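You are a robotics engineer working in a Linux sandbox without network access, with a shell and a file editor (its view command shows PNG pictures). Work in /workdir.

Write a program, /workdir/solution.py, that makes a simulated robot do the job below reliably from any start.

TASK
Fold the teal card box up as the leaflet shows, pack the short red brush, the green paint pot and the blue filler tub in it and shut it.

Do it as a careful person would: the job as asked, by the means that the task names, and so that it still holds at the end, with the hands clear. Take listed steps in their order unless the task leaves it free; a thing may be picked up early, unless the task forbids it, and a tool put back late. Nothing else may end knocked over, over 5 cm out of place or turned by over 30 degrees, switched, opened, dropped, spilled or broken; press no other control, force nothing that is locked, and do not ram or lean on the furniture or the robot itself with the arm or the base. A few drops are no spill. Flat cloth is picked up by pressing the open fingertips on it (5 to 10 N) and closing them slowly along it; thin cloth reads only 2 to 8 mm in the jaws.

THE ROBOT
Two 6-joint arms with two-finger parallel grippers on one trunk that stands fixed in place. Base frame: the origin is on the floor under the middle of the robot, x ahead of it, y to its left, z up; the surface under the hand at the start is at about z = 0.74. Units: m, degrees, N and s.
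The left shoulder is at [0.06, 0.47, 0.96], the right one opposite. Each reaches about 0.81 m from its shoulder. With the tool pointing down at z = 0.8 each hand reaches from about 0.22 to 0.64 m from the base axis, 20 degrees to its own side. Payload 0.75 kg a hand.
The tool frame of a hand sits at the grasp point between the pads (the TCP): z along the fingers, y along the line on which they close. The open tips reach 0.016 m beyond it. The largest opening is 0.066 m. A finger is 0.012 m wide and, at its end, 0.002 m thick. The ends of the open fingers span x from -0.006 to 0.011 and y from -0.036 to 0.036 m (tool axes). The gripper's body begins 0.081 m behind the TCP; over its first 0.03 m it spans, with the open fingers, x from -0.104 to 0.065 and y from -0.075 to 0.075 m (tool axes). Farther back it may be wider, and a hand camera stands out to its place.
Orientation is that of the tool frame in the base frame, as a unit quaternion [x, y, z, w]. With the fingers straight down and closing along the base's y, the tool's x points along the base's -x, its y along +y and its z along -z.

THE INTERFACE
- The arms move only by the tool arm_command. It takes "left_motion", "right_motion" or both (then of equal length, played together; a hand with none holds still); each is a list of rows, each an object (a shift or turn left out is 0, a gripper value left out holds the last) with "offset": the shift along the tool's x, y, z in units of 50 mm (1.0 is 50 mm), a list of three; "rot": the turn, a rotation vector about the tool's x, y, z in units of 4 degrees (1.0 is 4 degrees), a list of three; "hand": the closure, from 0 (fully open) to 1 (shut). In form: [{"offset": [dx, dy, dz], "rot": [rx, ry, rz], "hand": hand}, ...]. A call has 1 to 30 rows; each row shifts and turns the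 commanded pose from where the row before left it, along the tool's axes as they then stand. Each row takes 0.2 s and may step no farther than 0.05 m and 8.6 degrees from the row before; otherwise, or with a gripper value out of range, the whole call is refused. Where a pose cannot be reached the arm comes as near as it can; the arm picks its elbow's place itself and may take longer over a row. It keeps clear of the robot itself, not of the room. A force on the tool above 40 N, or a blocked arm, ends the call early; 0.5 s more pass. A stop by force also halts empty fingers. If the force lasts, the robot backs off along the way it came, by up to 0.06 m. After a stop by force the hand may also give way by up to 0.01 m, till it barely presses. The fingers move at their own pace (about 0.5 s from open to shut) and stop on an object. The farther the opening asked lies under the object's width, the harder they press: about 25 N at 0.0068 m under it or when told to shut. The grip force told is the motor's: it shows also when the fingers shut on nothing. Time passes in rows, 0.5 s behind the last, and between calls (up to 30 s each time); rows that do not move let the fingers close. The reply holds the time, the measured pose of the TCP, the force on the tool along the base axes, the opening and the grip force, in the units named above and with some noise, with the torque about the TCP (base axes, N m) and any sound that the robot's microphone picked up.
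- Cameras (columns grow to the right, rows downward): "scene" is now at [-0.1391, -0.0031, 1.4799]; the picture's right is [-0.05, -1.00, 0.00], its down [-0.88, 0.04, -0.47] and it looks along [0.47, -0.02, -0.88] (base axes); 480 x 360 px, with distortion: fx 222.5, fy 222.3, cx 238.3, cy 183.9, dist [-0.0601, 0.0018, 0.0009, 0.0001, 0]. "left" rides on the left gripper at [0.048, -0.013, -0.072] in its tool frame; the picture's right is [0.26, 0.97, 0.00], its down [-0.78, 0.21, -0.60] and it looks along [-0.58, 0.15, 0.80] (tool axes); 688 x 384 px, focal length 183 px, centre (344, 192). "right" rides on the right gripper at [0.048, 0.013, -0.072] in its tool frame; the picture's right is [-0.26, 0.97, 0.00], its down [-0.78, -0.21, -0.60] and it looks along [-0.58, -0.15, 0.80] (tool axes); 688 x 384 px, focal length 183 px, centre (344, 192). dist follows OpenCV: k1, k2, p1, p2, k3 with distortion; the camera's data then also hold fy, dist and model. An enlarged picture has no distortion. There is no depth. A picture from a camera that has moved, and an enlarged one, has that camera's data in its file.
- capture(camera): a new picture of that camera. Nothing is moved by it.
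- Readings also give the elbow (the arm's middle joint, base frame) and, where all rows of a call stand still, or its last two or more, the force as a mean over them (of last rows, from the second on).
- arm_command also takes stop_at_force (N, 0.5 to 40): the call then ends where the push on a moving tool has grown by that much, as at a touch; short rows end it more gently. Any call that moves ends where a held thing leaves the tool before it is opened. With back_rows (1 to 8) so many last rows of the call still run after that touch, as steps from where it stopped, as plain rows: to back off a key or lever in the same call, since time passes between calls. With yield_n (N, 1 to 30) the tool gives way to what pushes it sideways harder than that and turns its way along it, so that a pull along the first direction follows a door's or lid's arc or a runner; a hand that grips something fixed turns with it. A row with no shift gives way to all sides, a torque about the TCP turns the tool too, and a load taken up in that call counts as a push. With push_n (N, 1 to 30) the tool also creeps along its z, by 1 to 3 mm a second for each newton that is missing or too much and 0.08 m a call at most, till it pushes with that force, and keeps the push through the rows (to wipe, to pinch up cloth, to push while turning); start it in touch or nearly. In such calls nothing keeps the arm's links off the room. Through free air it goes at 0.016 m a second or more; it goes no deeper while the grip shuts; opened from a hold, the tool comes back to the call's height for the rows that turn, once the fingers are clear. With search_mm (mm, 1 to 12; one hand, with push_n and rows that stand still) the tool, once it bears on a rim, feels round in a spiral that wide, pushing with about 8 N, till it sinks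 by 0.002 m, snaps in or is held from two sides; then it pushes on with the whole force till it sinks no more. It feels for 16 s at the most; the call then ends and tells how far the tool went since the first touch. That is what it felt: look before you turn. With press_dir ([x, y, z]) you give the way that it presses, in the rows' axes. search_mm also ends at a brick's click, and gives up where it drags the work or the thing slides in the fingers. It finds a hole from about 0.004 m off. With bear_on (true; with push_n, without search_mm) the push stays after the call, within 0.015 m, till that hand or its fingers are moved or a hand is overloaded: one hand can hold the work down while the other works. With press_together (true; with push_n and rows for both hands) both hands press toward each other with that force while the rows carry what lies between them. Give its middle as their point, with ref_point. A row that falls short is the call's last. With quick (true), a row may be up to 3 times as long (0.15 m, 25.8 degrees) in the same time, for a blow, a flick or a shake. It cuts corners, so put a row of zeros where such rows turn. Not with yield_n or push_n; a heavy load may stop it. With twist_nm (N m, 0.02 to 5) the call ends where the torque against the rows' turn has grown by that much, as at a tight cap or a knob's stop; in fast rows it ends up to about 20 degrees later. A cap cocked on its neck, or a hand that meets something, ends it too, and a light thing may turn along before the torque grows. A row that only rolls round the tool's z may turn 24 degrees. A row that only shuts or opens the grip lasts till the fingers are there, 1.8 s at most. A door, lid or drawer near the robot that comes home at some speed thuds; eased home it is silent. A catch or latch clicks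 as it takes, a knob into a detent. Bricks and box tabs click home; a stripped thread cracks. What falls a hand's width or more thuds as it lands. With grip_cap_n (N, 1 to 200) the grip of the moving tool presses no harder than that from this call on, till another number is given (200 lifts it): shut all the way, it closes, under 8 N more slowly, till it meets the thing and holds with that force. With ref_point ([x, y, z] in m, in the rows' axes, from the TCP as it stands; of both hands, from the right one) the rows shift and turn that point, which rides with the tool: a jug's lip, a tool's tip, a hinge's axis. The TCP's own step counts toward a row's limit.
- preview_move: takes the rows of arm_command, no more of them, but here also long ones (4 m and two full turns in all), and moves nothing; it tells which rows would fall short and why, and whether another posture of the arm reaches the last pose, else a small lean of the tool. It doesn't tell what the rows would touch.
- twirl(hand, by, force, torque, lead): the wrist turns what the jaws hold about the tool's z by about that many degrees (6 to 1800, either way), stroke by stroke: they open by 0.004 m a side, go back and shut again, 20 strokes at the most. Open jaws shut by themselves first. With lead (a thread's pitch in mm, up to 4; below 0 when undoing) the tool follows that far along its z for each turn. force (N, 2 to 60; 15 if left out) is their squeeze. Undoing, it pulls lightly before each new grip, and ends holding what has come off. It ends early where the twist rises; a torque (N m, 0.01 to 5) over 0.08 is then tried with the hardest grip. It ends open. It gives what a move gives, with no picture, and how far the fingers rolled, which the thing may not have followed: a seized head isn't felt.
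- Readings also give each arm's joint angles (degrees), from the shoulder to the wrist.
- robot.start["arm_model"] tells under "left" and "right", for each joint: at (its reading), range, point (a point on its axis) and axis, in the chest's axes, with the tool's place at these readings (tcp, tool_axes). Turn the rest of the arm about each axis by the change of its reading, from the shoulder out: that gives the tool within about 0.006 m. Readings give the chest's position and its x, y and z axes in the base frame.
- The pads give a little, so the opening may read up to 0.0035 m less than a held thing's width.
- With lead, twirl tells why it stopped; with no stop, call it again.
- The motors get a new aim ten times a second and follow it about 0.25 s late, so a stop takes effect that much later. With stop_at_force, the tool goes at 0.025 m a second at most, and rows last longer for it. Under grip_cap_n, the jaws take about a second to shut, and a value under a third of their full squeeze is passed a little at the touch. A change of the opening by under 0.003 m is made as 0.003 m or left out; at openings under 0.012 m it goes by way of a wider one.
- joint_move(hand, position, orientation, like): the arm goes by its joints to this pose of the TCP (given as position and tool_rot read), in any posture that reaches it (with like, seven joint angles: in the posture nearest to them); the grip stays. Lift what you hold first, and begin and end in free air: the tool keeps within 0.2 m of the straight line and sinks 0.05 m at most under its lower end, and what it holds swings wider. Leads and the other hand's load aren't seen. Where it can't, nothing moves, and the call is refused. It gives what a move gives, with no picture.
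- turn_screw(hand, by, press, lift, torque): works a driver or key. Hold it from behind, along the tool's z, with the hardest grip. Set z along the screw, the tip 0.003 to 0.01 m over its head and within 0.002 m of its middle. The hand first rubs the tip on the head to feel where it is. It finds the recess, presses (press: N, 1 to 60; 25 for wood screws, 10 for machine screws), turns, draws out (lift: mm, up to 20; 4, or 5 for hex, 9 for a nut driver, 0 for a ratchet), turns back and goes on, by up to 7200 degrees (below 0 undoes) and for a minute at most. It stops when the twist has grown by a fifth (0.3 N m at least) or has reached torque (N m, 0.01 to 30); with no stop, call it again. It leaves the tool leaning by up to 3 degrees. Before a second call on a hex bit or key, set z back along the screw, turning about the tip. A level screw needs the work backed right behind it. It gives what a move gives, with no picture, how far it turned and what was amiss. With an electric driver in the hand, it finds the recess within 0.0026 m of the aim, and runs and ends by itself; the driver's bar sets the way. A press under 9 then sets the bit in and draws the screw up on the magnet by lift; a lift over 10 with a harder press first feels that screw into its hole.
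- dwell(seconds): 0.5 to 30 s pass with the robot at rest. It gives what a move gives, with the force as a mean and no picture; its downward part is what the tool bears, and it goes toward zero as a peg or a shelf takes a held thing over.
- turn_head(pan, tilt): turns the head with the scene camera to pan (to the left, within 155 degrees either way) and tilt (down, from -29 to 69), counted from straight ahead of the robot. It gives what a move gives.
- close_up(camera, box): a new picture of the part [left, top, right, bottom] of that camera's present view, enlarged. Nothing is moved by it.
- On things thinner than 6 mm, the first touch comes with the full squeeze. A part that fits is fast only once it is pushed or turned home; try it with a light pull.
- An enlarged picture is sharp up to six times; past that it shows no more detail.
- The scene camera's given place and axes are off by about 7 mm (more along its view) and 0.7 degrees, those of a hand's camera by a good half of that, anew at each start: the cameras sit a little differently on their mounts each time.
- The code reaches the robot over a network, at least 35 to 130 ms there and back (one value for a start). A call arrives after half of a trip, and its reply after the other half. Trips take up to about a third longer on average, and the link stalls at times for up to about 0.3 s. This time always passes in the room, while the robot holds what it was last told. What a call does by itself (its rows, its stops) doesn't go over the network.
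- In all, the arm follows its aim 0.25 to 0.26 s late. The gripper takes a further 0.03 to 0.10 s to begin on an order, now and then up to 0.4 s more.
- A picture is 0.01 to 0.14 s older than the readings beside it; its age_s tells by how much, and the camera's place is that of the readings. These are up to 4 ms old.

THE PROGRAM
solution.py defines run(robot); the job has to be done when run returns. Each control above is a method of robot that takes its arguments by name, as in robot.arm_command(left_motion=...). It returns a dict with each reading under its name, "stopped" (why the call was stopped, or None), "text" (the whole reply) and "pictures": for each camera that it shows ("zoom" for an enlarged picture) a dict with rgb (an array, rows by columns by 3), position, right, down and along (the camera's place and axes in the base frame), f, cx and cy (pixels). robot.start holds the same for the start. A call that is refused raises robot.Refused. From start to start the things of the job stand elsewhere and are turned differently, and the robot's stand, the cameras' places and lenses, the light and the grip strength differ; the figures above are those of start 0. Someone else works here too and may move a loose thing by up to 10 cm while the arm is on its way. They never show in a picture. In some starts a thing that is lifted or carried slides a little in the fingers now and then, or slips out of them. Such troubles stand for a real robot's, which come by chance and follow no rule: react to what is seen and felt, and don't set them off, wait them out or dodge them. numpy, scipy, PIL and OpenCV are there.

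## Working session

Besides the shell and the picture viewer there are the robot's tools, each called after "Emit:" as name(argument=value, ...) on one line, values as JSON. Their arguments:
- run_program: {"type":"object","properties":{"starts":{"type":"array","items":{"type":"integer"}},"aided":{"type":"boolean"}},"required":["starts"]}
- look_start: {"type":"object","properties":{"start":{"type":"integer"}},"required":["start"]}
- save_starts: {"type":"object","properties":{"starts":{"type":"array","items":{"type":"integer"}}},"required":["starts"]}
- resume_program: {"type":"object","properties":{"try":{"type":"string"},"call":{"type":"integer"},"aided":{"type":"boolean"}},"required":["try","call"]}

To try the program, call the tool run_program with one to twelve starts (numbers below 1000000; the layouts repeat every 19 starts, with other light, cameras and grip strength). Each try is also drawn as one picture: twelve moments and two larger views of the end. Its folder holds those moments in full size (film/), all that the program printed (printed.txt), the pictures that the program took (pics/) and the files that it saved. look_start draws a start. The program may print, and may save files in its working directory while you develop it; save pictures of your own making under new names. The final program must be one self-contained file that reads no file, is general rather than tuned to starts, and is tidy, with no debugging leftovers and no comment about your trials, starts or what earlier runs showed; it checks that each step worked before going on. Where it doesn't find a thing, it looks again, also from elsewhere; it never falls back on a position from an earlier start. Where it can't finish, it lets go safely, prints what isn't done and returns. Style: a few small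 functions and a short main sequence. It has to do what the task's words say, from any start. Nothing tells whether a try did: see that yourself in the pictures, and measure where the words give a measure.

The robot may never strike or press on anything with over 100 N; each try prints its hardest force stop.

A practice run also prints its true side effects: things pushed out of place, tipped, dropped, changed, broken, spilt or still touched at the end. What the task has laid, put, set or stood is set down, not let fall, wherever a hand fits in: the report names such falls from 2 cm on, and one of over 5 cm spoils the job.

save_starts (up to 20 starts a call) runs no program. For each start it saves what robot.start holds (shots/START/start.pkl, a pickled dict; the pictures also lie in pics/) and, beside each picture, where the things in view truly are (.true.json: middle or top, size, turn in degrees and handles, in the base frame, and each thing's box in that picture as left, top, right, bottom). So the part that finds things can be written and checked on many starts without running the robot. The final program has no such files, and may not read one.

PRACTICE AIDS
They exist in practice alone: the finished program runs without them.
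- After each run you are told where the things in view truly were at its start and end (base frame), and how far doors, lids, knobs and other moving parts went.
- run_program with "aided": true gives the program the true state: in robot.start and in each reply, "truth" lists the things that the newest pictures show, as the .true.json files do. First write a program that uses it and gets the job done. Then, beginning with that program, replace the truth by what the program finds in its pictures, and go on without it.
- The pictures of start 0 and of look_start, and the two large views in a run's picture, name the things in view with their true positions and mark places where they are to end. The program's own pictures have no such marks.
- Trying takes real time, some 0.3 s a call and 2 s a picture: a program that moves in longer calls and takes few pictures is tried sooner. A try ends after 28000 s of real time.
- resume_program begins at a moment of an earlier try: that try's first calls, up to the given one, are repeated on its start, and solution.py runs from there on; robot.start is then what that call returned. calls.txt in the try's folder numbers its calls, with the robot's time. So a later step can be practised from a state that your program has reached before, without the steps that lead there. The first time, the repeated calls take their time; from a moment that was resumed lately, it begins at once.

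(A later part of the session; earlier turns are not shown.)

```bash
cd /workdir && grep -v "^TEXT" runs/061_start81/out.txt | cut -c1-210 | head -220
```

```text
correction [ 5.4 -5.  -5.  -0.3 -0.4  0. ] edges 240.0 308.0
== 1 locating the hands t 5.7
right mount [-3.2  1.8 -1.8] [  -0.5   -0.8    0.6    1.6    2.1    1.2   -3.8 -236.9]
right view 150 [ 9.6  6.  -0.6 -1.7 -1.4  4.7] [ 0.3 -0.  -0.   0.   0.1  0.1]
right mount [-3.2  2.  -2.5] [-0.8 -2.6  1.1  0.5 -0.6 -0.2  0.5  0.9]
right view 213 [-2.4  0.2 -2.2 -0.8 -0.2 -0.2] [ 0.   0.6 -0.  -0.3 -0.2 -0. ]
right error [ 0.5  0.7 -0.8 -4.  -0.1 -0.8  5.5  5.7 -1.8 -0.2  0.1  0. ]
left mount [ 8.3 -4.1 -4.3] [  -1.    -0.1   38.2 -182.6    0.2    0.3   -0.6    2.4]
left view 245 [-0.6  3.6  0.4  2.5 -5.1 -2.2] [-0.1  0.1 -0.1  0.  -0.1  0. ]
left mount [ 8.4 -4.2 -5. ] [ 0.9 -0.8 -0.5  0.9  0.3 -1.3 -0.7  1.4]
left view 224 [11.2  3.1 -3.9 -0.8  0.2 -0.1] [ 1.3  0.8  0.3 -0.5  0.4 -0.1]
left error [ 0.   0.1  0.1 -5.3  0.2 -0.9 -4.1 -0.1 -1.6  0.  -0.1  0. ]
recentred [-0.7 -2.8] edges 239.3 305.2 [-9.8 -5.5  0. ]
== 2 laying the blank ready t 33.4
  == 2 putting the green pot aside t 33.4
hand sees green pot [-5.9 -3.1  0. ] yaw 0.0 nod 0.0
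[30] . grip box [ 285.2 -248.7   -0.4] [  0.   -0.  -19.1]  | gap 40.4 err [-0.6 -1.8 -1.3] F [-5.  3.  9.]
[32] . down box [ 285.3 -248.7   -0.4] [  0.   -0.  -19.1]  | gap 40.4 err [-1.2 -2.4  1. ] F [-1.  4. -0.]
  == 2 putting the red brush aside t 47.9
hand sees red brush [-2.  -0.4  0.8] yaw -84.0 nod 0.0
[39] . grip box [ 285.2 -248.7   -0.4] [ -0.    0.  -19.1]  | gap 21.6 err [-2.4 -1.8 -0.4] F [-3.  4.  8.]
[41] . down box [ 285.3 -248.7   -0.4] [  0.   -0.  -19.1]  | gap 17.2 err [0.2 0.1 0. ] F [-2.  1.  2.]
  == 2 putting the blue tub aside t 65.8
hand sees blue tub [-3.2  0.1  0. ] yaw 0.0 nod 17.2
[48] . grip box [ 285.2 -248.7   -0.4] [  0.    0.  -19.1]  | gap 48.4 err [-0.5 -1.2  0.1] F [-6.  3.  5.]
[50] . down box [ 285.3 -248.7   -0.4] [  0.   -0.  -19.1]  | gap 48.4 err [-1.1  1.8 -0.9] F [-5.  1. 10.]
[57] . pinned box [ 285.  -248.7    0.2] [  0.2   0.3 -19.1]  | gap 49.8 err [-1.5  0.8 -2.2] F [-4. -6.  7.]
[60] . hauled box [ 300.2 -176.1    0.2] [  0.1  -0.1 -14.6]  | gap 50.0 err [-3.6  2.4 -2.4] F [-0. -2. -6.]
[66] . pinned box [ 300.2 -176.1    0.3] [  0.2   0.  -14.5]  | gap 49.8 err [-1.4 -0.3 -2.1] F [-4. -4.  6.]
[69] . hauled box [ 310.8 -135.3    0.2] [  0.1  -0.1 -14.1]  | gap 50.0 err [-2.1  2.6 -2.2] F [-1. -2. -5.]
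[75] . pinned box [ 310.4 -136.     0.3] [  0.1  -0.  -14. ]  | gap 49.6 err [-1.3 -0.7 -2.2] F [-3. -4.  2.]
[77] . hauled box [321.  -87.5   0.4] [  0.1  -0.  -13.1]  | gap 50.0 err [-1.4  2.6 -2.2] F [-1. -2. -5.]
[80] . pinned box [321.1 -87.6  -0.2] [ -0.   -0.2 -13.1]  | gap 50.2 err [-1.8 -3.2 -0.2] F [-5.  6. -8.]
[82] . hauled box [313.7 -74.5  -0.2] [ 0.  -0.3 -7.5]  | gap 50.8 err [-4.1  1.5 -0.1] F [-3.  3. -2.]
right view 299 [-0.4  2.7  0.7 -0.5 -0.1 -0.2] [ 0.2  1.1  0.1 -0.4  0.1 -0. ]
right view 139 [-1.2  1.6  1.   0.3  0.1  0.5] [-1.   0.7  0.5  0.1 -0.2  0.3]
right view 200 [-1.6  0.6  0.7  0.4  0.2  0.2] [-0.9  0.3  0.2  0.2  0.1  0.1]
right view 261 [ 0.9  0.6  1.2 -0.2  0.4 -0. ] [ 0.8  0.1  0.5 -0.1  0.3 -0. ]
right error [ 1.3 -0.3  0.6 -4.  -0.5  0.2 13.9  5.9 -1.3 -0.4 -0.2  0. ]
left view 340 [ 3.7  1.3  0.3 -0.5  0.4 -0.1] [ 2.   0.8 -0.1 -0.3  0.3 -0.1]
left view 189 [-0.3 -0.5  0.5  0.4 -0.  -0.3] [-0.2 -0.3  0.1  0.3 -0.  -0.2]
left view 208 [ 0.3 -1.9  0.3  0.5  0.4 -0. ] [ 0.2 -1.4  0.2  0.4  0.2  0. ]
left view 310 [ 0.9 -0.5  0.6  0.2  0.  -0.2] [ 0.7 -0.3  0.4  0.1  0.  -0.1]
left error [ 1.  -0.1  0.5 -5.   0.1 -0.   7.6  0.5 -1.1  0.2 -0.5  0. ]
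recentred [-10.8  -3.2] edges 228.6 302.0 [ 1.  -2.5  0. ]
== 3 folding the far side up t 194.8
[117] . pinned box [314.1 -76.    0.2] [ 0.1 -0.  -7.5]  | gap 50.2 err [-0.1 -3.9  1.4] F [ -3.   6. -10.]
[119] . hauled box [321.2 -73.1   0.2] [ 0.1 -0.  -7.2]  | gap 50.8 err [ 1.  -0.3  1.4] F [-3.  4. -5.]
[125] . pinned box [321.2 -73.5   0.2] [ 0.1 -0.  -7.1]  | gap 58.0 err [-3.8 -3.5  0.9] F [ -1.   4. -14.]
[128] . touch box [321.2 -73.5   0.2] [ 0.1 -0.  -7.1] fS=0 | gap 66.0 err [-3.3  1.5  0.9] F [-19.  -5.   2.]
[129] . up 15 [41.2  9.8] box [320.1 -73.5   0.1] [ 0.1  0.1 -7.9] fS=11 | gap 66.0 err [-3.7 -0.7 -3.7] F [-20.  -5.   3.]
[130] . held 25 [36.3 15.3] box [318.  -73.8   0.1] [ 0.1  0.  -9.3] fS=19 | gap 66.0 err [-4.9 -3.9 -6.2] F [-18.  -2.  -0.]
[132] . off box [318.  -73.9  -0. ] [ 0.1  0.1 -9.3] fS=4 | gap 62.4 err [ 2.6 -0.9 -0.9] F [-0.  1. -2.]
[134] . under box [318.  -73.9  -0. ] [ 0.1  0.1 -9.3] fS=4 | gap 61.6 err [1.  0.8 0.8] F [-12.  -4.   1.]
[136] . top 135/143 box [316.4 -73.7   0. ] [  0.1   0.1 -10.2] fS=138 | gap 24.8 err [-0.6  0.4  1.4] F [-4. -1. -2.]
[137] . top 136 box [316.4 -73.7   0.1] [  0.1   0.1 -10.2] fS=139 | gap 25.4 err [4.2 1.8 4.6] F [-7. -4.  1.]
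[138] . top 140 box [316.4 -73.7   0. ] [  0.2   0.1 -10.2] fS=143 | gap 24.2 err [5.6 1.8 6.2] F [-5. -2. -5.]
[139] . top 143 box [316.3 -73.7   0.1] [  0.1   0.1 -10.2] fS=146 | gap 24.0 err [5.7 1.8 6.7] F [-4.  0. -8.]
[145] measured fS=94(93) fF=-37(-36) fB=-37(-36) at [317.5 -70.6] -9.4
== 4 folding the near side up t 272.1
[151] . pinned box [316.6 -73.7   0.3] [  0.1   0.1 -10.3]  | gap 49.8 err [0.5 0.9 0.1] F [-3. -4. -4.]
[153] look err [ 0.7  1.2 -0.2] moved [-17.7   3.    2.3]
[153] . hauled box [379.9 -70.8   0.4] [ 0.1  0.  -7.8]  | gap 50.8 err [0.7 1.2 0.5] F [  0.   1. -14.]
[156] . pinned box [380.  -70.9  -0.1] [-0.   0.  -7.8]  | gap 50.0 err [-0.7 -0.5  1.1] F [-4.  4. -8.]
[158] . hauled box [389.9 -72.4  -0.1] [-0.  -0.1 -6.3]  | gap 50.0 err [-2.6  0.6  1. ] F [ -0.   0. -12.]
[164] . pinned box [389.4 -72.6   0. ] [ 0.1  0.  -6.1]  | gap 58.2 err [-1.2 -1.2  1.6] F [ -2.   3. -18.]
[167] . touch box [389.5 -72.5   0.1] [ 0.   0.1 -6.1] nS=0 | gap 66.0 err [3.2 0.  0.2] F [15.  2. -8.]
[168] . up 13 [43.   8.7] box [389.8 -72.4   0. ] [ 0.1 -0.  -6. ] nS=11 | gap 66.0 err [ 1.9 -0.1 -4.6] F [11. -6.  6.]
[169] . held 123 [-14.  24.] box [390.4 -72.4  -0. ] [ 0.1 -0.  -5.4] nS=0 | gap 62.2 err [ 52.9 -19.1   2.9] F [-5. -6. 10.]
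[171] . off box [390.4 -72.4  -0. ] [ 0.1 -0.  -5.3] nS=0 | gap 62.2 err [-0.2 -1.2 -1.6] F [-4. -6.  8.]
[173] . touch box [390.4 -72.4  -0. ] [ 0.1 -0.  -5.3] nS=0 | gap 66.0 err [ 3.4 -0.9  0.2] F [16.  1. -6.]
[174] . up 13 [42.6  8.3] box [391.  -72.4   0.1] [ 0.   0.1 -5.1] nS=10 | gap 66.0 err [ 2.3 -1.2 -5. ] F [13. -5.  5.]
[175] . held 129 [-17.   23.3] box [391.4 -72.1  -0. ] [ 0.1 -0.  -4.1] nS=0 | gap 61.6 err [ 55.6 -21.9   2.1] F [-3. -5.  9.]
[177] . off box [391.3 -72.1  -0. ] [ 0.1 -0.  -4.2] nS=0 | gap 61.6 err [-0.9 -0.4 -2.7] F [-4. -8. 12.]
[179] . touch box [391.4 -72.1  -0. ] [ 0.1 -0.  -4.1] nS=0 | gap 66.0 err [ 3.6 -0.   0.1] F [18. -0. -4.]
[180] . up 11 [40.7  6.8] box [393.6 -71.9   0. ] [ 0.  0. -3.] nS=8 | gap 66.0 err [ 4.1 -2.5 -6.4] F [13. -7.  8.]
[181] . held 22 [35.3 12.8] box [397.6 -72.   -0. ] [ 0.1  0.1 -0.7] nS=16 | gap 66.0 err [ 5.7 -7.6 -9.1] F [13. -3.  3.]
[183] . off box [397.4 -71.9  -0.1] [ 0.1  0.1 -0.6] nS=1 | gap 61.8 err [-1.3 -0.3 -3.9] F [-3. -6. 10.]
[185] . under box [397.4 -71.8  -0.1] [ 0.1  0.1 -0.6] nS=1 | gap 61.4 err [ 1.4 -1.1 -0.1] F [ 9.  1. -3.]
[187] . top 134/143 box [399.8 -71.1   0. ] [ 0.   0.1 -0.6] nS=136 | gap 24.4 err [1.9 3.5 1.2] F [ -5. -11.   4.]
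[188] . top 141 box [399.9 -71.1  -0.1] [ 0.1 -0.1 -0.6] nS=143 | gap 25.2 err [-3.6  2.8  2.7] F [ 2. -3. -8.]
[189] . top 144 box [399.9 -71.1  -0.1] [ 0.1 -0.  -0.6] nS=146 | gap 24.8 err [-3.5  2.7  2.3] F [ 1. -4. -7.]
[195] measured nS=88(90) nF=-21(-23) nB=-22(-23) at [401.  -67.4] 0.3
== 5 folding the front ears in t 387.5
[201] . gripped box [396.1 -70.7   0.2] [ 0.1 -0.   0. ] nS=90 | gap 2.0 err [-3.2 -0.9 -3. ] F [ -5. -10.  19.]
[208] . pinned box [353.5 -25.7   0.1] [-0.   0.  -5.6]  | gap 39.8 err [-1.5  3.7  1. ] F [ -6. -12. -15.]
[211] . top box [353.5 -25.7   0.1] [ 0.1 -0.  -5.6] fS=91 fF=148 | gap 22.8 err [2.8 1.7 3.7] F [ 2. -2. -2.]
[217] . top box [353.7 -25.5   0.1] [ 0.1  0.  -5.5] nS=87 nF=147 | gap 24.8 err [-2.5 -0.3  1.3] F [-0. -2.  2.]
[223] measured fF=86(88) nF=83(86) at [355. -23.] -4.9
== 6 raising the front wall t 462.0
[230] . gripped box [351.5 -26.5   0.1] [ 0.1 -0.  -5.1] nS=89 | gap 2.0 err [-2.3  0.1 -3.8] F [-3. -8. 14.]
[232] . tipped box [355.5 -28.2  17.1] [ 0.5  8.4 -5.7] F=0 | gap 2.0 err [ 0.7 -0.9 -3.3] F [-3. -6.  5.]
[234] . under box [352.9 -30.8   0.1] [ 0. -0. -6.] F=3 | gap 62.0 err [0.9 1.1 1.2] F [ 1. -2. -3.]
[238] . pinned box [353.1 -31.5  -0. ] [ 0.1  0.  -6.1]  | gap 39.6 err [2.4 0.1 1.1] F [ -6.  -9. -18.]
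[239] . stand box [353.2 -31.4  -0.1] [-0.1  0.  -6. ] F=88 | gap 62.2 err [-0.6 -1.6  3.8] F [ 2. -5. -2.]
[244] measured F=46(47) at [354.4 -29.1] -5.4
== 7 rolling the front wall over the ears t 507.0
[250] . pinned box [356.  -27.7  -0.1] [ 0. -0. -6.]  | gap 40.0 err [0.9 3.6 1.2] F [ -8. -14. -13.]
[253] . rolled [-23.   15.1] box [355.9 -27.7  -0.1] [-0.1 -0.  -5.9] F=90 T=98 I=47 fS=90 fF=90 nS=90 nF=90 | gap 30.0 err [0.6 4.4 2.6] F [-0. -0.  1.]
[254] . squeezed [-13.8  13.7] 15.8 box [356.  -27.7  -0.1] [-0.1 -0.  -5.9] F=89 T=96 I=63 fS=90 fF=90 nS=90 nF=90 | gap 21.2 err [ 1.7 -0.5  7.3] F [-2.  2.  1.]
[255] . rocked -10 box [355.9 -27.6  -0. ] [-0.  -0.  -5.9] F=89 T=72 I=101 fS=90 fF=90 nS=90 nF=90 | gap 13.2 err [1.7 3.1 5.5] F [-2.  1. -5.]
[256] . rocked -14 box [355.9 -27.7  -0.1] [-0.   0.  -5.9] F=90 T=80 I=101 fS=90 fF=90 nS=90 nF=90 | gap 8.4 err [2.  5.4 0.3] F [-5.  4.  2.]
[257] . out box [355.9 -27.6   0. ] [-0.  -0.  -5.9] F=90 T=80 I=99 fS=90 fF=90 nS=90 nF=90 | gap 30.4 err [ 1.5  4.8 -1. ] F [-0. -0.  1.]
[260] measured F=88(90) at [356.9 -23.9] -5.3
== 8 folding the back ears in t 553.6
[266] . gripped box [355.1 -30.9   0.1] [-0.2  0.  -6. ] F=90 | gap 8.6 err [-3.  -2.6  0.5] F [-1.  3.  4.]
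[273] . gripped box [363.8   8.1   0.1] [-0.2  0.  -0.8] F=90 | gap 8.6 err [-2.9  0.   1.7] F [-0.  2.  3.]
[277] . top box [363.8   8.3   0.1] [-0.1 -0.  -0.8] fS=90 fB=151 | gap 24.0 err [ 0.2 -0.1 -0.8] F [-5. -8.  9.]
[283] . top box [363.9   8.5   0.1] [-0.1 -0.  -0.9] nS=90 nB=156 | gap 24.0 err [-3.8  2.  -1.6] F [ -7. -12.  12.]
[289] measured fB=91(90) nB=92(92) at [364.6  13.1] -0.4
== 9 folding the far wing up t 625.1
[295] . gripped box [363.6   8.2   0.5] [-0.4 -0.  -0.9] F=90 | gap 8.6 err [-2.9 -1.   0.8] F [-1.  3.  5.]
[302] . pinned box [333.6  81.3   0. ] [-0.  -0.1 -0.5]  | gap 57.6 err [-2.3 -1.1  1.1] F [ -2.   6. -13.]
[305] . touch box [333.6  81.3   0.2] [ 0.  -0.1 -0.5] fW=0 | gap 65.6 err [-3.4  2.5  0.3] F [-24.  -8.  11.]
[306] . up 15 [32.8  7.3] box [335.3  81.1   0. ] [ 0.  -0.1 -1.4] fW=10 | gap 66.0 err [-4.1  0.9 -3.5] F [-23.  -6.  11.]
[307] . held 23 [27.1 10. ] box [339.5  80.9   0.2] [ 0.1 -0.  -3.3] fW=15 | gap 66.0 err [-6.7 -3.1 -7.5] F [-22.  -6.   9.]
[309] . off box [339.7  80.8   0.4] [ 0.2  0.  -3.4] fW=0 | gap 62.2 err [ 0.4 -2.  -2. ] F [-5. -5.  7.]
[311] . under box [339.7  80.8   0.2] [ 0.1 -0.  -3.4] fW=0 | gap 62.0 err [ 2.2 -1.2  0.5] F [-14.  -4.   2.]
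[313] . top 136/104 box [340.5  80.3   0.4] [ 0.1  0.  -3.8] fW=0 | gap 23.2 err [-14.5   2.   -7.7] F [-4. -4.  5.]
[314] . top 125 box [340.5  80.3   0.4] [ 0.1  0.  -3.8] fW=0 | gap 23.2 err [-12.9   5.6  -5.3] F [-3. -3.  4.]
[315] . top 116 box [340.5  80.3   0.4] [ 0.1  0.  -3.8] fW=0 | gap 23.2 err [-12.5   5.   -4.7] F [-3. -3.  6.]
[316] . top 107 box [340.5  80.3   0.4] [ 0.1  0.  -3.8] fW=0 | gap 23.2 err [-12.5   5.4  -3.3] F [-2. -2.  5.]
[324] measured fW=6(0) at [340.3  84.9] -3.4
[330] . pinned box [340.9  79.5   0. ] [-0.  -0.1 -3.7]  | gap 57.2 err [-0.5 -0.3  1. ] F [ -1.   2. -17.]
[333] . touch box [341.   79.5   0.3] [ 0.1  0.1 -3.7] fW=0 | gap 65.8 err [-0.9  2.   0.3] F [-23.  -7.   7.]
[334] . up 15 [34.1  7.4] box [343.9  79.2   0.2] [ 0.1 -0.  -5.1] fW=10 | gap 66.0 err [-2.9 -0.9 -3.5] F [-24.  -7.  11.]
[335] . held 22 [29.6 10.5] box [347.   78.2   0.2] [ 0.1 -0.  -6.7] fW=15 | gap 66.0 err [-4.2 -4.2 -7.1] F [-23.  -6.   9.]
[337] . off box [347.9  78.3   0.2] [ 0.1 -0.1 -7. ] fW=0 | gap 61.8 err [ 0.9 -1.6 -2.2] F [-6. -6.  8.]
[339] . under box [347.9  78.3   0.2] [ 0.1 -0.1 -7. ] fW=0 | gap 61.0 err [ 2.7 -0.9  0.4] F [-14.  -4.   4.]
[341] . top 132/104 box [348.5  77.8   0.1] [-0.  -0.  -7.4] fW=1 | gap 23.6 err [-13.6   2.2  -6.3] F [-6. -7.  7.]
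[342] . top 125 box [348.5  77.7   0.2] [ 0.1 -0.1 -7.4] fW=1 | gap 23.6 err [-13.3   3.3  -5.4] F [-4. -4.  6.]
[343] . top 114 box [348.5  77.7   0.2] [ 0.1 -0.1 -7.4] fW=1 | gap 23.6 err [-12.2   4.   -3.7] F [-2. -1.  4.]
[344] . top 106 box [348.5  77.7   0.2] [ 0.1 -0.1 -7.4] fW=1 | gap 23.6 err [-12.2   3.2  -3.4] F [-3. -2.  4.]
[352] measured fW=12(1) at [348.6  83.5] -7.1
[358] . gripped box [348.5  79.5   0.2] [-0.2 -0.  -7.5] F=90 | gap 8.6 err [-0.1 -0.1  0.2] F [ 0.  0. -1.]
[365] . pinned box [330.3  82.6   0.1] [ 0.  -0.  -0.8]  | gap 57.6 err [0.1 0.1 1.2] F [ -3.   7. -17.]
[368] . touch box [330.4  82.7   0.2] [ 0.1 -0.  -0.8] fW=1 | gap 65.8 err [-1.5  0.9  0.4] F [-25.  -8.  12.]
[369] . up 16 [34.   8.4] box [331.9  82.6   0.2] [ 0.1 -0.  -1.6] fW=12 | gap 66.0 err [-3.  -1.2 -2.6] F [-24.  -6.  13.]
[370] . held 24 [28.5 11.3] box [336.4  82.4   0.2] [ 0.1 -0.  -3.7] fW=17 | gap 66.0 err [-5.6 -4.9 -5.7] F [-23.  -5.   9.]
[372] . off box [336.4  82.2   0.1] [ 0.1 -0.  -3.8] fW=3 | gap 62.0 err [-0.1 -1.1 -2.3] F [-5. -5. 11.]
[374] . under box [336.5  82.2   0.2] [ 0.1  0.1 -3.8] fW=3 | gap 61.2 err [ 2.8 -1.   0.6] F [-16.  -6.   5.]
[376] . top 83/104 box [338.6  81.2   0.2] [ 0.   0.1 -4.9] fW=83 | gap 25.2 err [ 4.1 -2.8 -1.7] F [-14.  -6.   6.]
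[377] . top 113 box [338.6  81.3   0.3] [ 0.1  0.  -4.9] fW=117 | gap 25.2 err [-0.  -1.4 -2.5] F [-11.  -6.   7.]
[378] . top 112 box [338.6  81.2   0.2] [ 0.1  0.1 -5. ] fW=116 | gap 24.4 err [-3.  -1.4 -2.8] F [-10.  -5.   9.]
[379] . top 105 box [338.6  81.2   0.2] [ 0.1  0.1 -4.9] fW=109 | gap 24.4 err [-3.8 -1.1 -2.5] F [-8. -4.  8.]
[387] measured fW=63(61) at [338.2  86.4] -4.2
== 10 folding the near wing up t 842.8
[394] . gripped box [338.4  83.8  -0.1] [-0.1 -0.  -5. ] F=90 | gap 8.6 err [-1.2  1.8  1.4] F [ 1. -1. -2.]
[401] . pinned box [380.8  92.9  -0.2] [-0.1 -0.  -1.1]  | gap 57.4 err [-0.6 -0.8  1.5] F [ -2.   3. -17.]
[404] . touch box [380.8  92.9   0.3] [ 0.1 -0.  -1.1] nW=0 | gap 66.0 err [3.  0.2 0.2] F [11. -4.  3.]
[405] . up 12 [33.6  5.9] box [379.3  93.6   0.2] [ 0.1 -0.1 -0.4] nW=9 | gap 66.0 err [ 3.2 -0.7 -4.6] F [  4. -11.  24.]
[406] . held 27 [28.2 13.1] box [372.8  94.4   0.2] [ 0.1 -0.1  1.9] nW=21 | gap 66.0 err [ 5.6 -4.2 -4.5] F [ 5. -8. 18.]
[408] . off box [372.8  94.4   0.3] [ 0.1 -0.1  1.9] nW=6 | gap 62.0 err [-1.2 -2.  -3.7] F [-10. -12.  23.]
[410] . under box [372.6  94.6   0.2] [ 0.1 -0.1  1.9] nW=6 | gap 62.0 err [-0.3 -0.4 -0.2] F [ 4. -5.  8.]
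[412] . top 72/104 box [365.6  98.8   0.2] [ 0.1 -0.1  5.8] nW=76 | gap 25.0 err [ 1.6  0.6 -1.4] F [ -8. -10.  12.]
[413] . top 110 box [365.6  98.8   0.3] [ 0.1 -0.   5.8] nW=116 | gap 25.2 err [-2.3  2.8 -4.4] F [ -8. -12.  20.]
[414] . top 108 box [365.5  98.8   0.3] [ 0.1 -0.   5.8] nW=114 | gap 24.8 err [-0.3  1.8 -3.6] F [-8. -9. 15.]
[415] . top 106 box [365.4  98.8   0.3] [ 0.1 -0.   5.9] nW=112 | gap 24.6 err [ 0.8  1.3 -3.1] F [ -9. -10.  16.]
[423] measured nW=60(63) at [364.7 104.8] 6.7
== 11 folding the flap up t 923.5
[430] . gripped box [364.7 102.3   0.1] [-0.1 -0.1  5.8] F=90 | gap 8.6 err [-0.3  1.8  0.6] F [ 1. -0. -2.]
[437] . pinned box [381.8  92.9   0.1] [ 0.1 -0.1 -0.5]  | gap 57.4 err [-0.1 -1.2  1.6] F [ -3.   6. -17.]
[440] . touch box [381.8  93.1   0.4] [ 0.1 -0.  -0.5] FL=0 | gap 66.0 err [-0.7 -1.8  0.2] F [  2.  17. -13.]
[441] . up 11 [39.2  6.4] box [381.7  93.3   0.2] [ 0.1  0.  -0.5] FL=10 | gap 66.0 err [-0.7 -2.5 -4.1] F [-4. 13. -1.]
[442] . held 21 [37.4 12.9] box [381.7  93.4   0.2] [ 0.   0.  -0.5] FL=21 | gap 66.0 err [-0.5 -3.8 -4.5] F [-6. 11. -1.]
[444] . off box [381.8  93.5   0.2] [ 0.1 -0.1 -0.5] FL=6 | gap 62.0 err [-0.8 -2.4 -2.2] F [-5. -4.  6.]
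[446] . under box [381.7  93.6   0.3] [ 0.1 -0.  -0.5] FL=6 | gap 63.2 err [ 0.  -3.5  0. ] F [  2.  11. -11.]
[448] . top 137/140 box [381.5  94.4   0.2] [ 0.1 -0.1 -0.4] FL=143 | gap 23.2 err [-0.3 -2.2 -2.6] F [-7. -2. -3.]
[449] . top 143 box [381.5  94.4   0.2] [ 0.1 -0.1 -0.4] FL=149 | gap 23.4 err [-0.5 -1.3 -2.7] F [-6. -2.  1.]
[450] . top 142 box [381.5  94.4   0.2] [ 0.1 -0.1 -0.4] FL=147 | gap 23.2 err [-1.3 -0.3 -2.8] F [-6. -2. -1.]
[456] measured FL=82(86) at [381.1 100.6] 0.7
== 12 raising the back wall t 995.8
[462] . gripped box [381.   99.2  -0.2] [-0. -0. -0.] F=90 | gap 8.6 err [-0.4  2.4  0.6] F [ 0. -0. -1.]
[469] . gripped box [345.5  10.9  -0.1] [-0.  -0.  -0.4] F=90 | gap 8.6 err [-2.7  0.  -0. ] F [-0.  2.  2.]
[471] . tipped box [349.5  13.1   5.5] [-3.5 -0.2  0.3] B=7? | gap 8.6 err [0.2 1.5 0.1] F [-0. -0.  0.]
[473] . under box [350.2  16.3   0.4] [ 0.1 -0.1  0.2] B=0? | gap 61.6 err [ 3.  -4.2 -2.1] F [-4.  1. -4.]
[475] . stand box [349.8  16.3   0.2] [-0.2  0.  -0. ] B=-1 | gap 61.8 err [-5.3 -0.8 -3.7] F [-5. -9.  5.]
[480] measured B=8(-0) at [350.4  20.7] 0.8
[485] . gripped box [349.8  18.6   0.2] [-0.2  0.  -0. ] F=90 | gap 8.6 err [-1.6  1.9  1.8] F [-0.  1.  1.]
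[487] . tipped box [351.2  19.3   4.8] [-3.3 -0.   0.2] B=3? | gap 8.6 err [-0.6  1.4  1.7] F [ 1. -1. -1.]
[489] . under box [353.7  21.2   0.1] [-0.   0.   0.6] B=-0? | gap 61.6 err [ 4.  -6.4 -2.2] F [-0.  5. -6.]
[491] . stand box [353.7  21.    0.4] [-0.3 -0.   0.5] B=-1 | gap 61.8 err [-6.6 -0.8 -2.9] F [ -6. -11.   8.]
[496] measured B=9(-1) at [354.3  25.8] 1.5
[501] . gripped box [353.8  23.8   0.1] [-0.2 -0.   0.6] F=90 | gap 8.6 err [-1.   2.1  1.1] F [ 1. -0. -3.]
[508] . gripped box [344.9  14.7   0.1] [-0.2 -0.  -0.6] F=90 | gap 8.6 err [-0.2  2.6  0.6] F [-2.  3.  2.]
[510] . tipped box [345.8  16.4   4.8] [-3.3  0.  -0.7] B=3? | gap 8.6 err [0.9 3.8 0.9] F [-0.  0. -2.]
[512] . under box [348.5  18.    0.5] [ 0.1 -0.2 -0. ] B=-0? | gap 61.8 err [ 2.6 -0.3 -1.5] F [-1.  0. -3.]
[514] . stand box [348.2  17.9   0.2] [-0.2  0.   0. ] B=-1 | gap 61.8 err [-4.3 -2.  -2.8] F [-5. -8.  4.]
[519] measured B=9(-1) at [349.   22.4] 1.0
Traceback (most recent call last):
  File "solution.py", line 1543, in run
    try: work(d); print('ALL DONE',d.state())
         ~~~~^^^
  File "solution.py", line 1434, in work
    job.raise_back()
    ~~~~~~~~~~~~~~^^
  File "solution.py", line 1388, in raise_back
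    self.ensure('raising the back wall', act, lambda: self.inspect('back wall') >= 30)
    ~~~~~~~~~~~^^^^^^^^^^^^^^^^^^^^^^^^^^^^^^^^^^^^^^^^^^^^^^^^^^^^^^^^^^^^^^^^^^^^^^^
  File "solution.py", line 1510, in ensure
    try: Job.ensure(s,what,act,done,min(tries,TRIES))
         ~~~~~~~~~~^^^^^^^^^^^^^^^^^^^^^^^^^^^^^^^^^^
  File "solution.py", line 738, in ensure
    raise Trouble(what)
<run_path>.Trouble: raising the back wall

end t 1150.0 calls 519
```

```bash
cd /workdir && grep "^TEXT\|STOPPED" runs/061_start81/out.txt | cut -c1-250 | head -20; for d in runs/061_*; do echo $d; grep "\. tipped.*B=\|\. under.*B=\|\. stand.*B=" $d/out.txt | cut -c1-150; done
```

```text
TEXT 256 heard: click, click
runs/061_start64
[434] . tipped box [341.    7.7   6.6] [-4.3  0.2 -1.2] B=8? | gap 8.6 err [-1.  -0.3 -0.4] F [-0.  0.  1.]
[436] . under box [344.2  10.5   0.8] [ 0.4 -0.  -1. ] B=2? | gap 62.0 err [1.  0.9 1.9] F [-0. -1.  1.]
[438] . stand box [344.    9.9  -0.3] [ 0.1  0.  -1.3] B=89? | gap 62.0 err [-1.1 -0.6  1.5] F [ 1.  2. -3.]
runs/061_start65
[382] . tipped box [346.   14.7   6.4] [-4.2 -0.1  0.6] B=8? | gap 8.3 err [-0.3  0.3 -1.6] F [-1.  0.  3.]
[384] . under box [349.4  16.5   1.3] [ 0.2 -0.3  0.9] B=2? | gap 61.8 err [4.5 0.2 2.2] F [ 1.  1. -0.]
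[386] . stand box [348.6  16.6  -0.2] [0. 0. 1.] B=89? | gap 61.9 err [-0.1  0.4  1. ] F [ 1.  3. -3.]
runs/061_start67
[372] . tipped box [353.8  13.1   6.4] [-4.4 -0.   0.6] B=8? | gap 8.2 err [-0.  -0.2 -1.1] F [-1.  1.  2.]
[374] . under box [355.2  15.4   0.5] [0.2 0.2 0.4] B=1? | gap 62.6 err [ 1.3 -0.3  0.5] F [-1. -0. -2.]
[376] . stand box [355.2  15.3  -0.3] [0.1 0.  0.4] B=89? | gap 62.6 err [-2.8 -0.6 -0.5] F [0. 1. 0.]
runs/061_start68
[361] . tipped box [352.    8.8   6.6] [-4.3  0.1  0.1] B=9? | gap 8.5 err [-0.4 -1.6  0.4] F [ 2. -1. -6.]
[363] . under box [354.6  11.2   0.3] [-0.1 -0.   0.4] B=2? | gap 61.9 err [2.5 0.5 2.7] F [ 3.  3. -5.]
[365] . stand box [354.4  10.5   0.4] [-0.3  0.1  0.2] B=89? | gap 62.0 err [-1.5  0.6  3.1] F [ 0.  1. -1.]
runs/061_start69
[379] . tipped box [344.9  12.7   6.8] [-4.6  0.  -0.5] B=9? | gap 8.4 err [ 1.9 -0.8  1.1] F [ 0. -2. -3.]
[381] . under box [347.1  15.3  -0.2] [ 0.1 -0.  -0. ] B=2? | gap 62.3 err [ 3.  -0.1 -0.4] F [-2. -1.  0.]
[383] . stand box [347.2  15.    0.3] [-0.3 -0.  -0. ] B=90? | gap 62.6 err [-2.9  1.2 -0.7] F [-2. -4.  3.]
runs/061_start76
[377] . tipped box [354.2  13.7   6.4] [-4.2 -0.   0.2] B=8? | gap 8.5 err [-0.7 -0.1  0.9] F [-0.  0.  1.]
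[379] . under box [357.2  16.5   0.2] [-0.   0.   0.8] B=1? | gap 61.7 err [ 1.5  0.4 -0.2] F [-2. -1.  2.]
[381] . stand box [357.4  16.1  -0.2] [0.1 0.  0.7] B=89? | gap 61.7 err [-2.4  0.1  0.7] F [-2. -3.  4.]
runs/061_start79
runs/061_start80
[342] . tipped box [347.5   7.1   6.8] [-4.5 -0.1  0.2] B=9? | gap 8.5 err [ 3.6 -1.3 -0.3] F [-0.  0. -3.]
[344] . under box [349.    8.7   0.6] [-0.2 -0.2  0.5] B=2? | gap 62.2 err [1.3 2.1 1.3] F [-2. -3.  2.]
[346] . stand box [348.5   8.4   0.3] [-0.3 -0.   0.3] B=90? | gap 62.2 err [-2.5  0.3  2.5] F [ 1.  2. -2.]
runs/061_start81
[471] . tipped box [349.5  13.1   5.5] [-3.5 -0.2  0.3] B=7? | gap 8.6 err [0.2 1.5 0.1] F [-0. -0.  0.]
[473] . under box [350.2  16.3   0.4] [ 0.1 -0.1  0.2] B=0? | gap 61.6 err [ 3.  -4.2 -2.1] F [-4.  1. -4.]
[475] . stand box [349.8  16.3   0.2] [-0.2  0.  -0. ] B=-1 | gap 61.8 err [-5.3 -0.8 -3.7] F [-5. -9.  5.]
[487] . tipped box [351.2  19.3   4.8] [-3.3 -0.   0.2] B=3? | gap 8.6 err [-0.6  1.4  1.7] F [ 1. -1. -1.]
[489] . under box [353.7  21.2   0.1] [-0.   0.   0.6] B=-0? | gap 61.6 err [ 4.  -6.4 -2.2] F [-0.  5. -6.]
[491] . stand box [353.7  21.    0.4] [-0.3 -0.   0.5] B=-1 | gap 61.8 err [-6.6 -0.8 -2.9] F [ -6. -11.   8.]
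[510] . tipped box [345.8  16.4   4.8] [-3.3  0.  -0.7] B=3? | gap 8.6 err [0.9 3.8 0.9] F [-0.  0. -2.]
[512] . under box [348.5  18.    0.5] [ 0.1 -0.2 -0. ] B=-0? | gap 61.8 err [ 2.6 -0.3 -1.5] F [-1.  0. -3.]
[514] . stand box [348.2  17.9   0.2] [-0.2  0.   0. ] B=-1 | gap 61.8 err [-4.3 -2.  -2.8] F [-5. -8.  4.]
runs/061_start85
[417] . tipped box [345.7  15.8   6. ] [-3.9 -0.1  0.3] B=7? | gap 8.4 err [-0.7  0.9 -0.9] F [-1. -0.  4.]
[419] . under box [349.4  18.    0.4] [0.1 0.  0.4] B=1? | gap 61.8 err [1.9 0.5 0.2] F [-3. -2.  3.]
[421] . stand box [348.7  17.6  -0.2] [ 0.  -0.   0.3] B=89? | gap 62.0 err [-2.5  0.6  0. ] F [-2. -4.  4.]
```

```bash
cd /workdir && for d in runs/061_* runs/060_*; do echo $d; grep "\. held\|STOPPED" $d/out.txt | sed -E 's/box \[.*\] ([a-zA-Z]+=)/\1/' | cut -c1-150; done
```

```text
runs/061_start64
[107] . held 27 [39.9 18.8] fS=24 | gap 64.4 err [-2.1 -0.1  0. ] F [-19.  -4.  -3.]
[141] . held 123 [-14.2  24.6] nS=1 | gap 61.6 err [ 54.  -19.1   5.7] F [-1.  0.  1.]
[147] . held 25 [38.5 16.5] nS=22 | gap 64.7 err [ 3.  -3.2 -3.2] F [ 21.  11. -24.]
STOPPED 152 stopped in row 10 (left hand): the force on the tool passed its limit at 40 N (the readings are from after the stop); the commanded pose i
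[167] . held 75 [ 8.2 25.7] nS=77 | gap 62.8 err [34.3 -7.9 11.5] F [ 6.  1. -7.]
[172] . held 68 [ 6.1 11.1] nS=76 | gap 63.2 err [ 37.3 -15.6  -1.6] F [ 4. -1.  4.]
[177] . held 74 [ 5.1 12.2] nS=79 | gap 63.2 err [ 38.2 -16.3  -0.4] F [ 5. -2.  3.]
[182] . held 74 [ 4.5 10.5] nS=79 | gap 63.6 err [ 39.  -18.7  -2.1] F [ 7. -0.  1.]
STOPPED 274 stopped in row 22 (left hand): the held thing left the tool; the commanded pose is now the measured one
[330] . held 31 [31.9 17.4] fW=28 | gap 64.4 err [-2.6 -0.4  2.6] F [-17.  -1.  -5.]
[366] . held 97 [-1.8 25. ] nW=3 | gap 61.6 err [34.4 -6.2 10.3] F [  6.   6. -10.]
[372] . held 29 [30.5 15.4] nW=26 | gap 64.4 err [ 4.7 -1.5  2.2] F [ 20.   5. -11.]
[407] . held 75 [10.8 35.5] FL=75 | gap 62.8 err [-3.5 21.8 20.3] F [ 12.  20. -36.]
runs/061_start65
[114] . held 26 [39.6 17.5] fS=22 | gap 64.5 err [-2.  -0.7 -2.3] F [-21.  -6.   1.]
[148] . held 123 [-14.1  23.9] nS=2 | gap 61.8 err [ 53.2 -21.    3.5] F [-0.  1. -2.]
[154] . held 27 [37.2 17.8] nS=25 | gap 64.4 err [ 3.3 -5.  -3.8] F [ 18.   7. -14.]
STOPPED 225 stopped in row 3 (left hand): the held thing left the tool; the commanded pose is now the measured one
STOPPED 226 stopped in row 20 (left hand): the held thing left the tool; the commanded pose is now the measured one
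[282] . held 30 [32.7 17.5] fW=27 | gap 64.5 err [-1.4  0.3  1.4] F [-19.  -2.  -3.]
[318] . held 31 [27.8 14.7] nW=24 | gap 63.9 err [ 5.2 -4.1 -3. ] F [17.  5. -5.]
[354] . held 37 [30.2 21.3] FL=36 | gap 64.9 err [0.2 4.1 6.4] F [  8.  22. -24.]
runs/061_start67
[109] . held 29 [38.9 20.3] fS=26 | gap 64.3 err [-2.3 -0.7 -0.1] F [-19.  -3.  -3.]
[145] . held 27 [37.3 17.5] nS=22 | gap 63.9 err [ 3.1 -5.5 -4. ] F [16.  5. -9.]
STOPPED 217 stopped in row 3 (left hand): the held thing left the tool; the commanded pose is now the measured one
STOPPED 219 stopped in row 2 (left hand): the held thing left the tool; the commanded pose is now the measured one
[274] . held 159 [-10.8   5.7] fW=0 | gap 62.2 err [-43.2  18.4  -8.4] F [ 3.  2. -2.]
[280] . held 26 [27.  11.4] fW=18 | gap 64.9 err [-6.2 -5.4 -6. ] F [-21.  -2.   2.]
[316] . held 29 [30.5 15. ] nW=22 | gap 64.3 err [ 3.1 -2.4 -1.8] F [13. -1.  3.]
[345] . held 29 [33.2 16.7] FL=28 | gap 64.9 err [-1.4  0.8  1. ] F [  1.  16. -13.]
runs/061_start68
[100] . held 29 [39.6 20.8] fS=27 | gap 64.4 err [-1.6  0.8  0.2] F [-20.  -5.  -3.]
[134] . held 25 [36.8 15.6] nS=20 | gap 64.0 err [ 3.4 -6.4 -6.3] F [ 15.   3. -11.]
STOPPED 205 stopped in row 1 (left hand): the held thing left the tool; the commanded pose is now the measured one
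STOPPED 206 stopped in row 22 (left hand): the held thing left the tool; the commanded pose is now the measured one
[262] . held 26 [33.5 14.8] fW=23 | gap 64.5 err [-1.9  1.8  1.7] F [-20.  -4.   2.]
[298] . held 33 [27.1 16.1] nW=25 | gap 64.4 err [ 6.7 -4.6 -0.5] F [15.  3. -4.]
[333] . held 34 [31.5 19.4] FL=34 | gap 64.9 err [-1.6  2.7  3.9] F [ 10.  22. -25.]
runs/061_start69
[118] . held 26 [39.  17.7] fS=24 | gap 64.4 err [-3.4  0.7 -0.4] F [-17.  -1.  -4.]
[153] . held 27 [36.6 17.4] nS=23 | gap 64.4 err [ 3.7 -5.5 -4.6] F [15.  2. -4.]
STOPPED 225 stopped in row 2 (left hand): the held thing left the tool; the commanded pose is now the measured one
STOPPED 226 stopped in row 21 (left hand): the held thing left the tool; the commanded pose is now the measured one
[282] . held 33 [29.7 17.4] fW=30 | gap 64.8 err [-4.   0.4  0.3] F [-18.  -2.  -1.]
[316] . held 28 [29.4 14.3] nW=22 | gap 64.4 err [ 3.6 -3.4 -3.7] F [12. -2.  6.]
[352] . held 31 [32.9 18.5] FL=32 | gap 64.8 err [-0.   0.1  0.8] F [  2.  18. -13.]
runs/061_start76
[93] . held 28 [39.4 19.7] fS=26 | gap 64.5 err [-3.   0.7  1.3] F [-18.  -2.  -2.]
[128] . held 24 [39. 16.] nS=19 | gap 64.3 err [ 1.8 -4.1 -5.2] F [17.  5. -9.]
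STOPPED 133 stopped in row 10 (left hand): the force on the tool passed its limit at 40 N (the readings are from after the stop); the commanded pose i
[148] . held 31 [36.1 19.8] nS=32 | gap 64.5 err [ 6.2 -1.3  1.9] F [ 17.   6. -13.]
STOPPED 220 stopped in row 5 (left hand): the held thing left the tool; the commanded pose is now the measured one
STOPPED 221 stopped in row 18 (left hand): the held thing left the tool; the commanded pose is now the measured one
[277] . held 28 [30.9 14.7] fW=23 | gap 64.3 err [-3.   0.3 -1.3] F [-19.  -2.  -1.]
[313] . held 27 [30.2 13.8] nW=19 | gap 64.0 err [ 3.3 -2.  -2.9] F [11. -4.  8.]
[349] . held 29 [33.3 17.1] FL=27 | gap 64.8 err [-0.3  0.4  0.9] F [  3.  18. -18.]
runs/061_start79
runs/061_start80
[91] . held 29 [37.6 18.9] fS=24 | gap 65.5 err [-4.6 -1.7 -0.7] F [-19.  -5.   2.]
[124] . held 27 [38.9 18.6] nS=23 | gap 65.3 err [ 2.7 -3.9 -1.4] F [ 17.   7. -16.]
[250] . held 29 [31.9 15.7] fW=24 | gap 65.5 err [-3.3  0.9  1. ] F [-20.  -3.   4.]
[286] . held 29 [31.7 16. ] nW=25 | gap 65.3 err [ 2.5 -1.2 -0.4] F [17.  4. -6.]
[315] . held 29 [34.1 17. ] FL=29 | gap 65.6 err [-1.4  1.5  4.2] F [  7.  21. -24.]
runs/061_start81
[130] . held 25 [36.3 15.3] fS=19 | gap 66.0 err [-4.9 -3.9 -6.2] F [-18.  -2.  -0.]
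[169] . held 123 [-14.  24.] nS=0 | gap 62.2 err [ 52.9 -19.1   2.9] F [-5. -6. 10.]
[175] . held 129 [-17.   23.3] nS=0 | gap 61.6 err [ 55.6 -21.9   2.1] F [-3. -5.  9.]
[181] . held 22 [35.3 12.8] nS=16 | gap 66.0 err [ 5.7 -7.6 -9.1] F [13. -3.  3.]
[307] . held 23 [27.1 10. ] fW=15 | gap 66.0 err [-6.7 -3.1 -7.5] F [-22.  -6.   9.]
[335] . held 22 [29.6 10.5] fW=15 | gap 66.0 err [-4.2 -4.2 -7.1] F [-23.  -6.   9.]
[370] . held 24 [28.5 11.3] fW=17 | gap 66.0 err [-5.6 -4.9 -5.7] F [-23.  -5.   9.]
[406] . held 27 [28.2 13.1] nW=21 | gap 66.0 err [ 5.6 -4.2 -4.5] F [ 5. -8. 18.]
[442] . held 21 [37.4 12.9] FL=21 | gap 66.0 err [-0.5 -3.8 -4.5] F [-6. 11. -1.]
runs/061_start85
STOPPED 108 stopped in row 6 (left hand): the force on the tool passed its limit at 40 N (the readings are from after the stop); the commanded pose is
STOPPED 123 stopped in row 6 (left hand): the force on the tool passed its limit at 40 N (the readings are from after the stop); the commanded pose is
[138] . held 29 [38.4 19.8] fS=28 | gap 64.5 err [-3.3 -0.2  0.4] F [-20.  -5.  -1.]
[174] . held 125 [-15.7  24.7] nS=2 | gap 61.8 err [ 54.7 -20.    4.2] F [-2. -2.  7.]
[180] . held 29 [39.3 20.3] nS=28 | gap 64.9 err [ 1.5 -0.6 -0.6] F [ 16.   1. -12.]
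STOPPED 252 stopped in row 1 (left hand): the held thing left the tool; the commanded pose is now the measured one
STOPPED 253 stopped in row 22 (left hand): the held thing left the tool; the commanded pose is now the measured one
[308] . held 130 [-3.5  6.3] fW=1 | gap 61.8 err [-38.   22.   -3.3] F [-2. -2.  8.]
[314] . held 25 [27.3 11. ] fW=18 | gap 64.7 err [-5.8 -5.6 -6.4] F [-21.  -1.  -0.]
[350] . held 101 [-3.2 24.5] nW=4 | gap 61.6 err [35.3 -8.3  9.1] F [ 1.  0. -1.]
[356] . held 32 [30.5 17.4] nW=32 | gap 64.5 err [ 3.2 -0.7  1. ] F [16.  1. -4.]
[390] . held 36 [31.4 21.1] FL=37 | gap 64.9 err [-1.1  2.1  4.4] F [  7.  20. -25.]
runs/060_start60
[118] . held 28 [39.  19.1] fS=23 | gap 64.4 err [-2.8 -1.3  0.1] F [-17.  -2.  -6.]
[155] . held 30 [36.5 19.8] nS=27 | gap 64.4 err [ 3.9 -4.1 -1.5] F [ 15.   3. -14.]
[279] . held 25 [30.9 13. ] fW=18 | gap 64.7 err [-3.  -1.1 -3.3] F [-19.  -2.  -1.]
[315] . held 30 [28.9 14.9] nW=25 | gap 64.4 err [ 4.4 -2.9 -2.4] F [14.  1. -0.]
[351] . held 35 [31.3 20. ] FL=35 | gap 64.7 err [-0.5  1.7  2.5] F [  6.  19. -21.]
runs/060_start62
[131] . held 57 [10.8 14. ] fS=2 | gap 62.0 err [-31.9  13.8   1.2] F [-3.  4. -3.]
[137] . held 29 [41.3 20.8] fS=28 | gap 64.4 err [-2.8 -1.2  7.2] F [-13.   6. -12.]
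[174] . held 127 [-19.1  27.3] nS=0 | gap 61.8 err [61.5 -8.8 15.3] F [  1.   4. -12.]
STOPPED 179 stopped in row 3 (left hand): the force on the tool passed its limit at 40 N (the readings are from after the stop); the commanded pose is
[205] . held 25 [41.1 17.5] nS=27 | gap 64.6 err [-0.8 -3.6 -4.7] F [14. -1. -0.]
STOPPED 283 stopped in row 6 (left hand): the held thing left the tool; the commanded pose is now the measured one
[338] . held 87 [1.6 4.4] fW=0 | gap 61.7 err [-32.9  14.2  -5.2] F [-4. -1.  6.]
[343] . held 122 [-1.   4.3] fW=0 | gap 61.8 err [-35.5  14.9  -5. ] F [-3.  0. -2.]
[349] . held 164 [-13.2   5.3] fW=1 | gap 61.6 err [-44.5  16.1 -10.4] F [-3. -2.  4.]
[355] . held 174 [-23.6   3.8] fW=0 | gap 61.7 err [-54.7  18.6 -11.6] F [ 1.  2. -2.]
runs/060_start66
runs/060_start75
[92] . held 29 [38.7 19.8] fS=27 | gap 64.4 err [-2.5 -0.8 -0.4] F [-17.  -1.  -9.]
[127] . held 25 [36.  15.5] nS=19 | gap 64.4 err [ 4.2 -7.8 -6.5] F [ 14.   4. -14.]
STOPPED 199 stopped in row 22 (left hand): the held thing left the tool; the commanded pose is now the measured one
[255] . held 30 [31.3 16.5] fW=28 | gap 64.7 err [-2.1 -0.6 -0.8] F [-19.  -3.  -2.]
[291] . held 30 [29.4 15.3] nW=24 | gap 64.4 err [ 4.1 -2.3 -1.8] F [ 18.   7. -12.]
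[327] . held 31 [33.7 18.7] FL=34 | gap 64.7 err [ 0.4 -0.6  1.4] F [  5.  20. -18.]
runs/060_start77
STOPPED 106 stopped in row 9 (left hand): the force on the tool passed its limit at 40 N (the readings are from after the stop); the commanded pose is
[121] . held 28 [37.2 18.5] fS=33 | gap 65.0 err [-5.5  0.6  0.9] F [-16.  -2.  -6.]
[157] . held 126 [-16.2  24.3] nS=2 | gap 62.1 err [ 55.5 -21.    4.2] F [-1. -0.  3.]
[163] . held 27 [38.5 18. ] nS=27 | gap 65.8 err [ 3.3 -3.1 -2.1] F [ 16.   2. -15.]
STOPPED 235 stopped in row 22 (left hand): the held thing left the tool; the commanded pose is now the measured one
[292] . held 31 [31.2 17. ] fW=29 | gap 65.0 err [-3.9  0.4  2.8] F [-17.  -1.  -5.]
[328] . held 100 [-2.9 24.6] nW=5 | gap 62.1 err [35.3 -9.6  9.3] F [-1.  0. -1.]
[334] . held 28 [31.6 15.2] nW=30 | gap 65.5 err [ 3.5 -0.9  0.9] F [15.  1. -6.]
[361] . held 36 [30.7 20.3] FL=37 | gap 65.3 err [-3.5  3.6  5. ] F [  3.  16. -11.]
runs/060_start78
STOPPED 59 stopped in row 9 (right hand): the force on the tool passed its limit at 40 N (the readings are from after the stop); the commanded pose is
[116] . held 29 [39.4 20.3] fS=26 | gap 66.0 err [-3.1 -1.1  1. ] F [-19.  -3.  -3.]
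[152] . held 127 [-16.8  24.9] nS=1 | gap 61.9 err [ 55.8 -22.2   4.5] F [-2. -2.  5.]
[158] . held 31 [37.4 20.4] nS=28 | gap 66.0 err [ 3.9 -3.8 -0.5] F [ 17.   5. -18.]
[283] . held 149 [-9.3  7.1] fW=0 | gap 62.2 err [-44.   23.5  -2.2] F [ 1. -1.  8.]
[289] . held 24 [29.  11.6] fW=17 | gap 66.0 err [-5.6 -5.5 -4.1] F [-22.  -3.   2.]
[325] . held 98 [-2.1 24.8] nW=6 | gap 62.1 err [ 35.3 -11.1  11.1] F [ 2.  3. -6.]
[331] . held 32 [30.7 17.2] nW=34 | gap 65.8 err [ 4.8 -2.9  3.4] F [ 17.   4. -10.]
[358] . held 36 [31.8 21.2] FL=37 | gap 66.0 err [-4.4  2.6  5.5] F [  6.  18. -20.]
```

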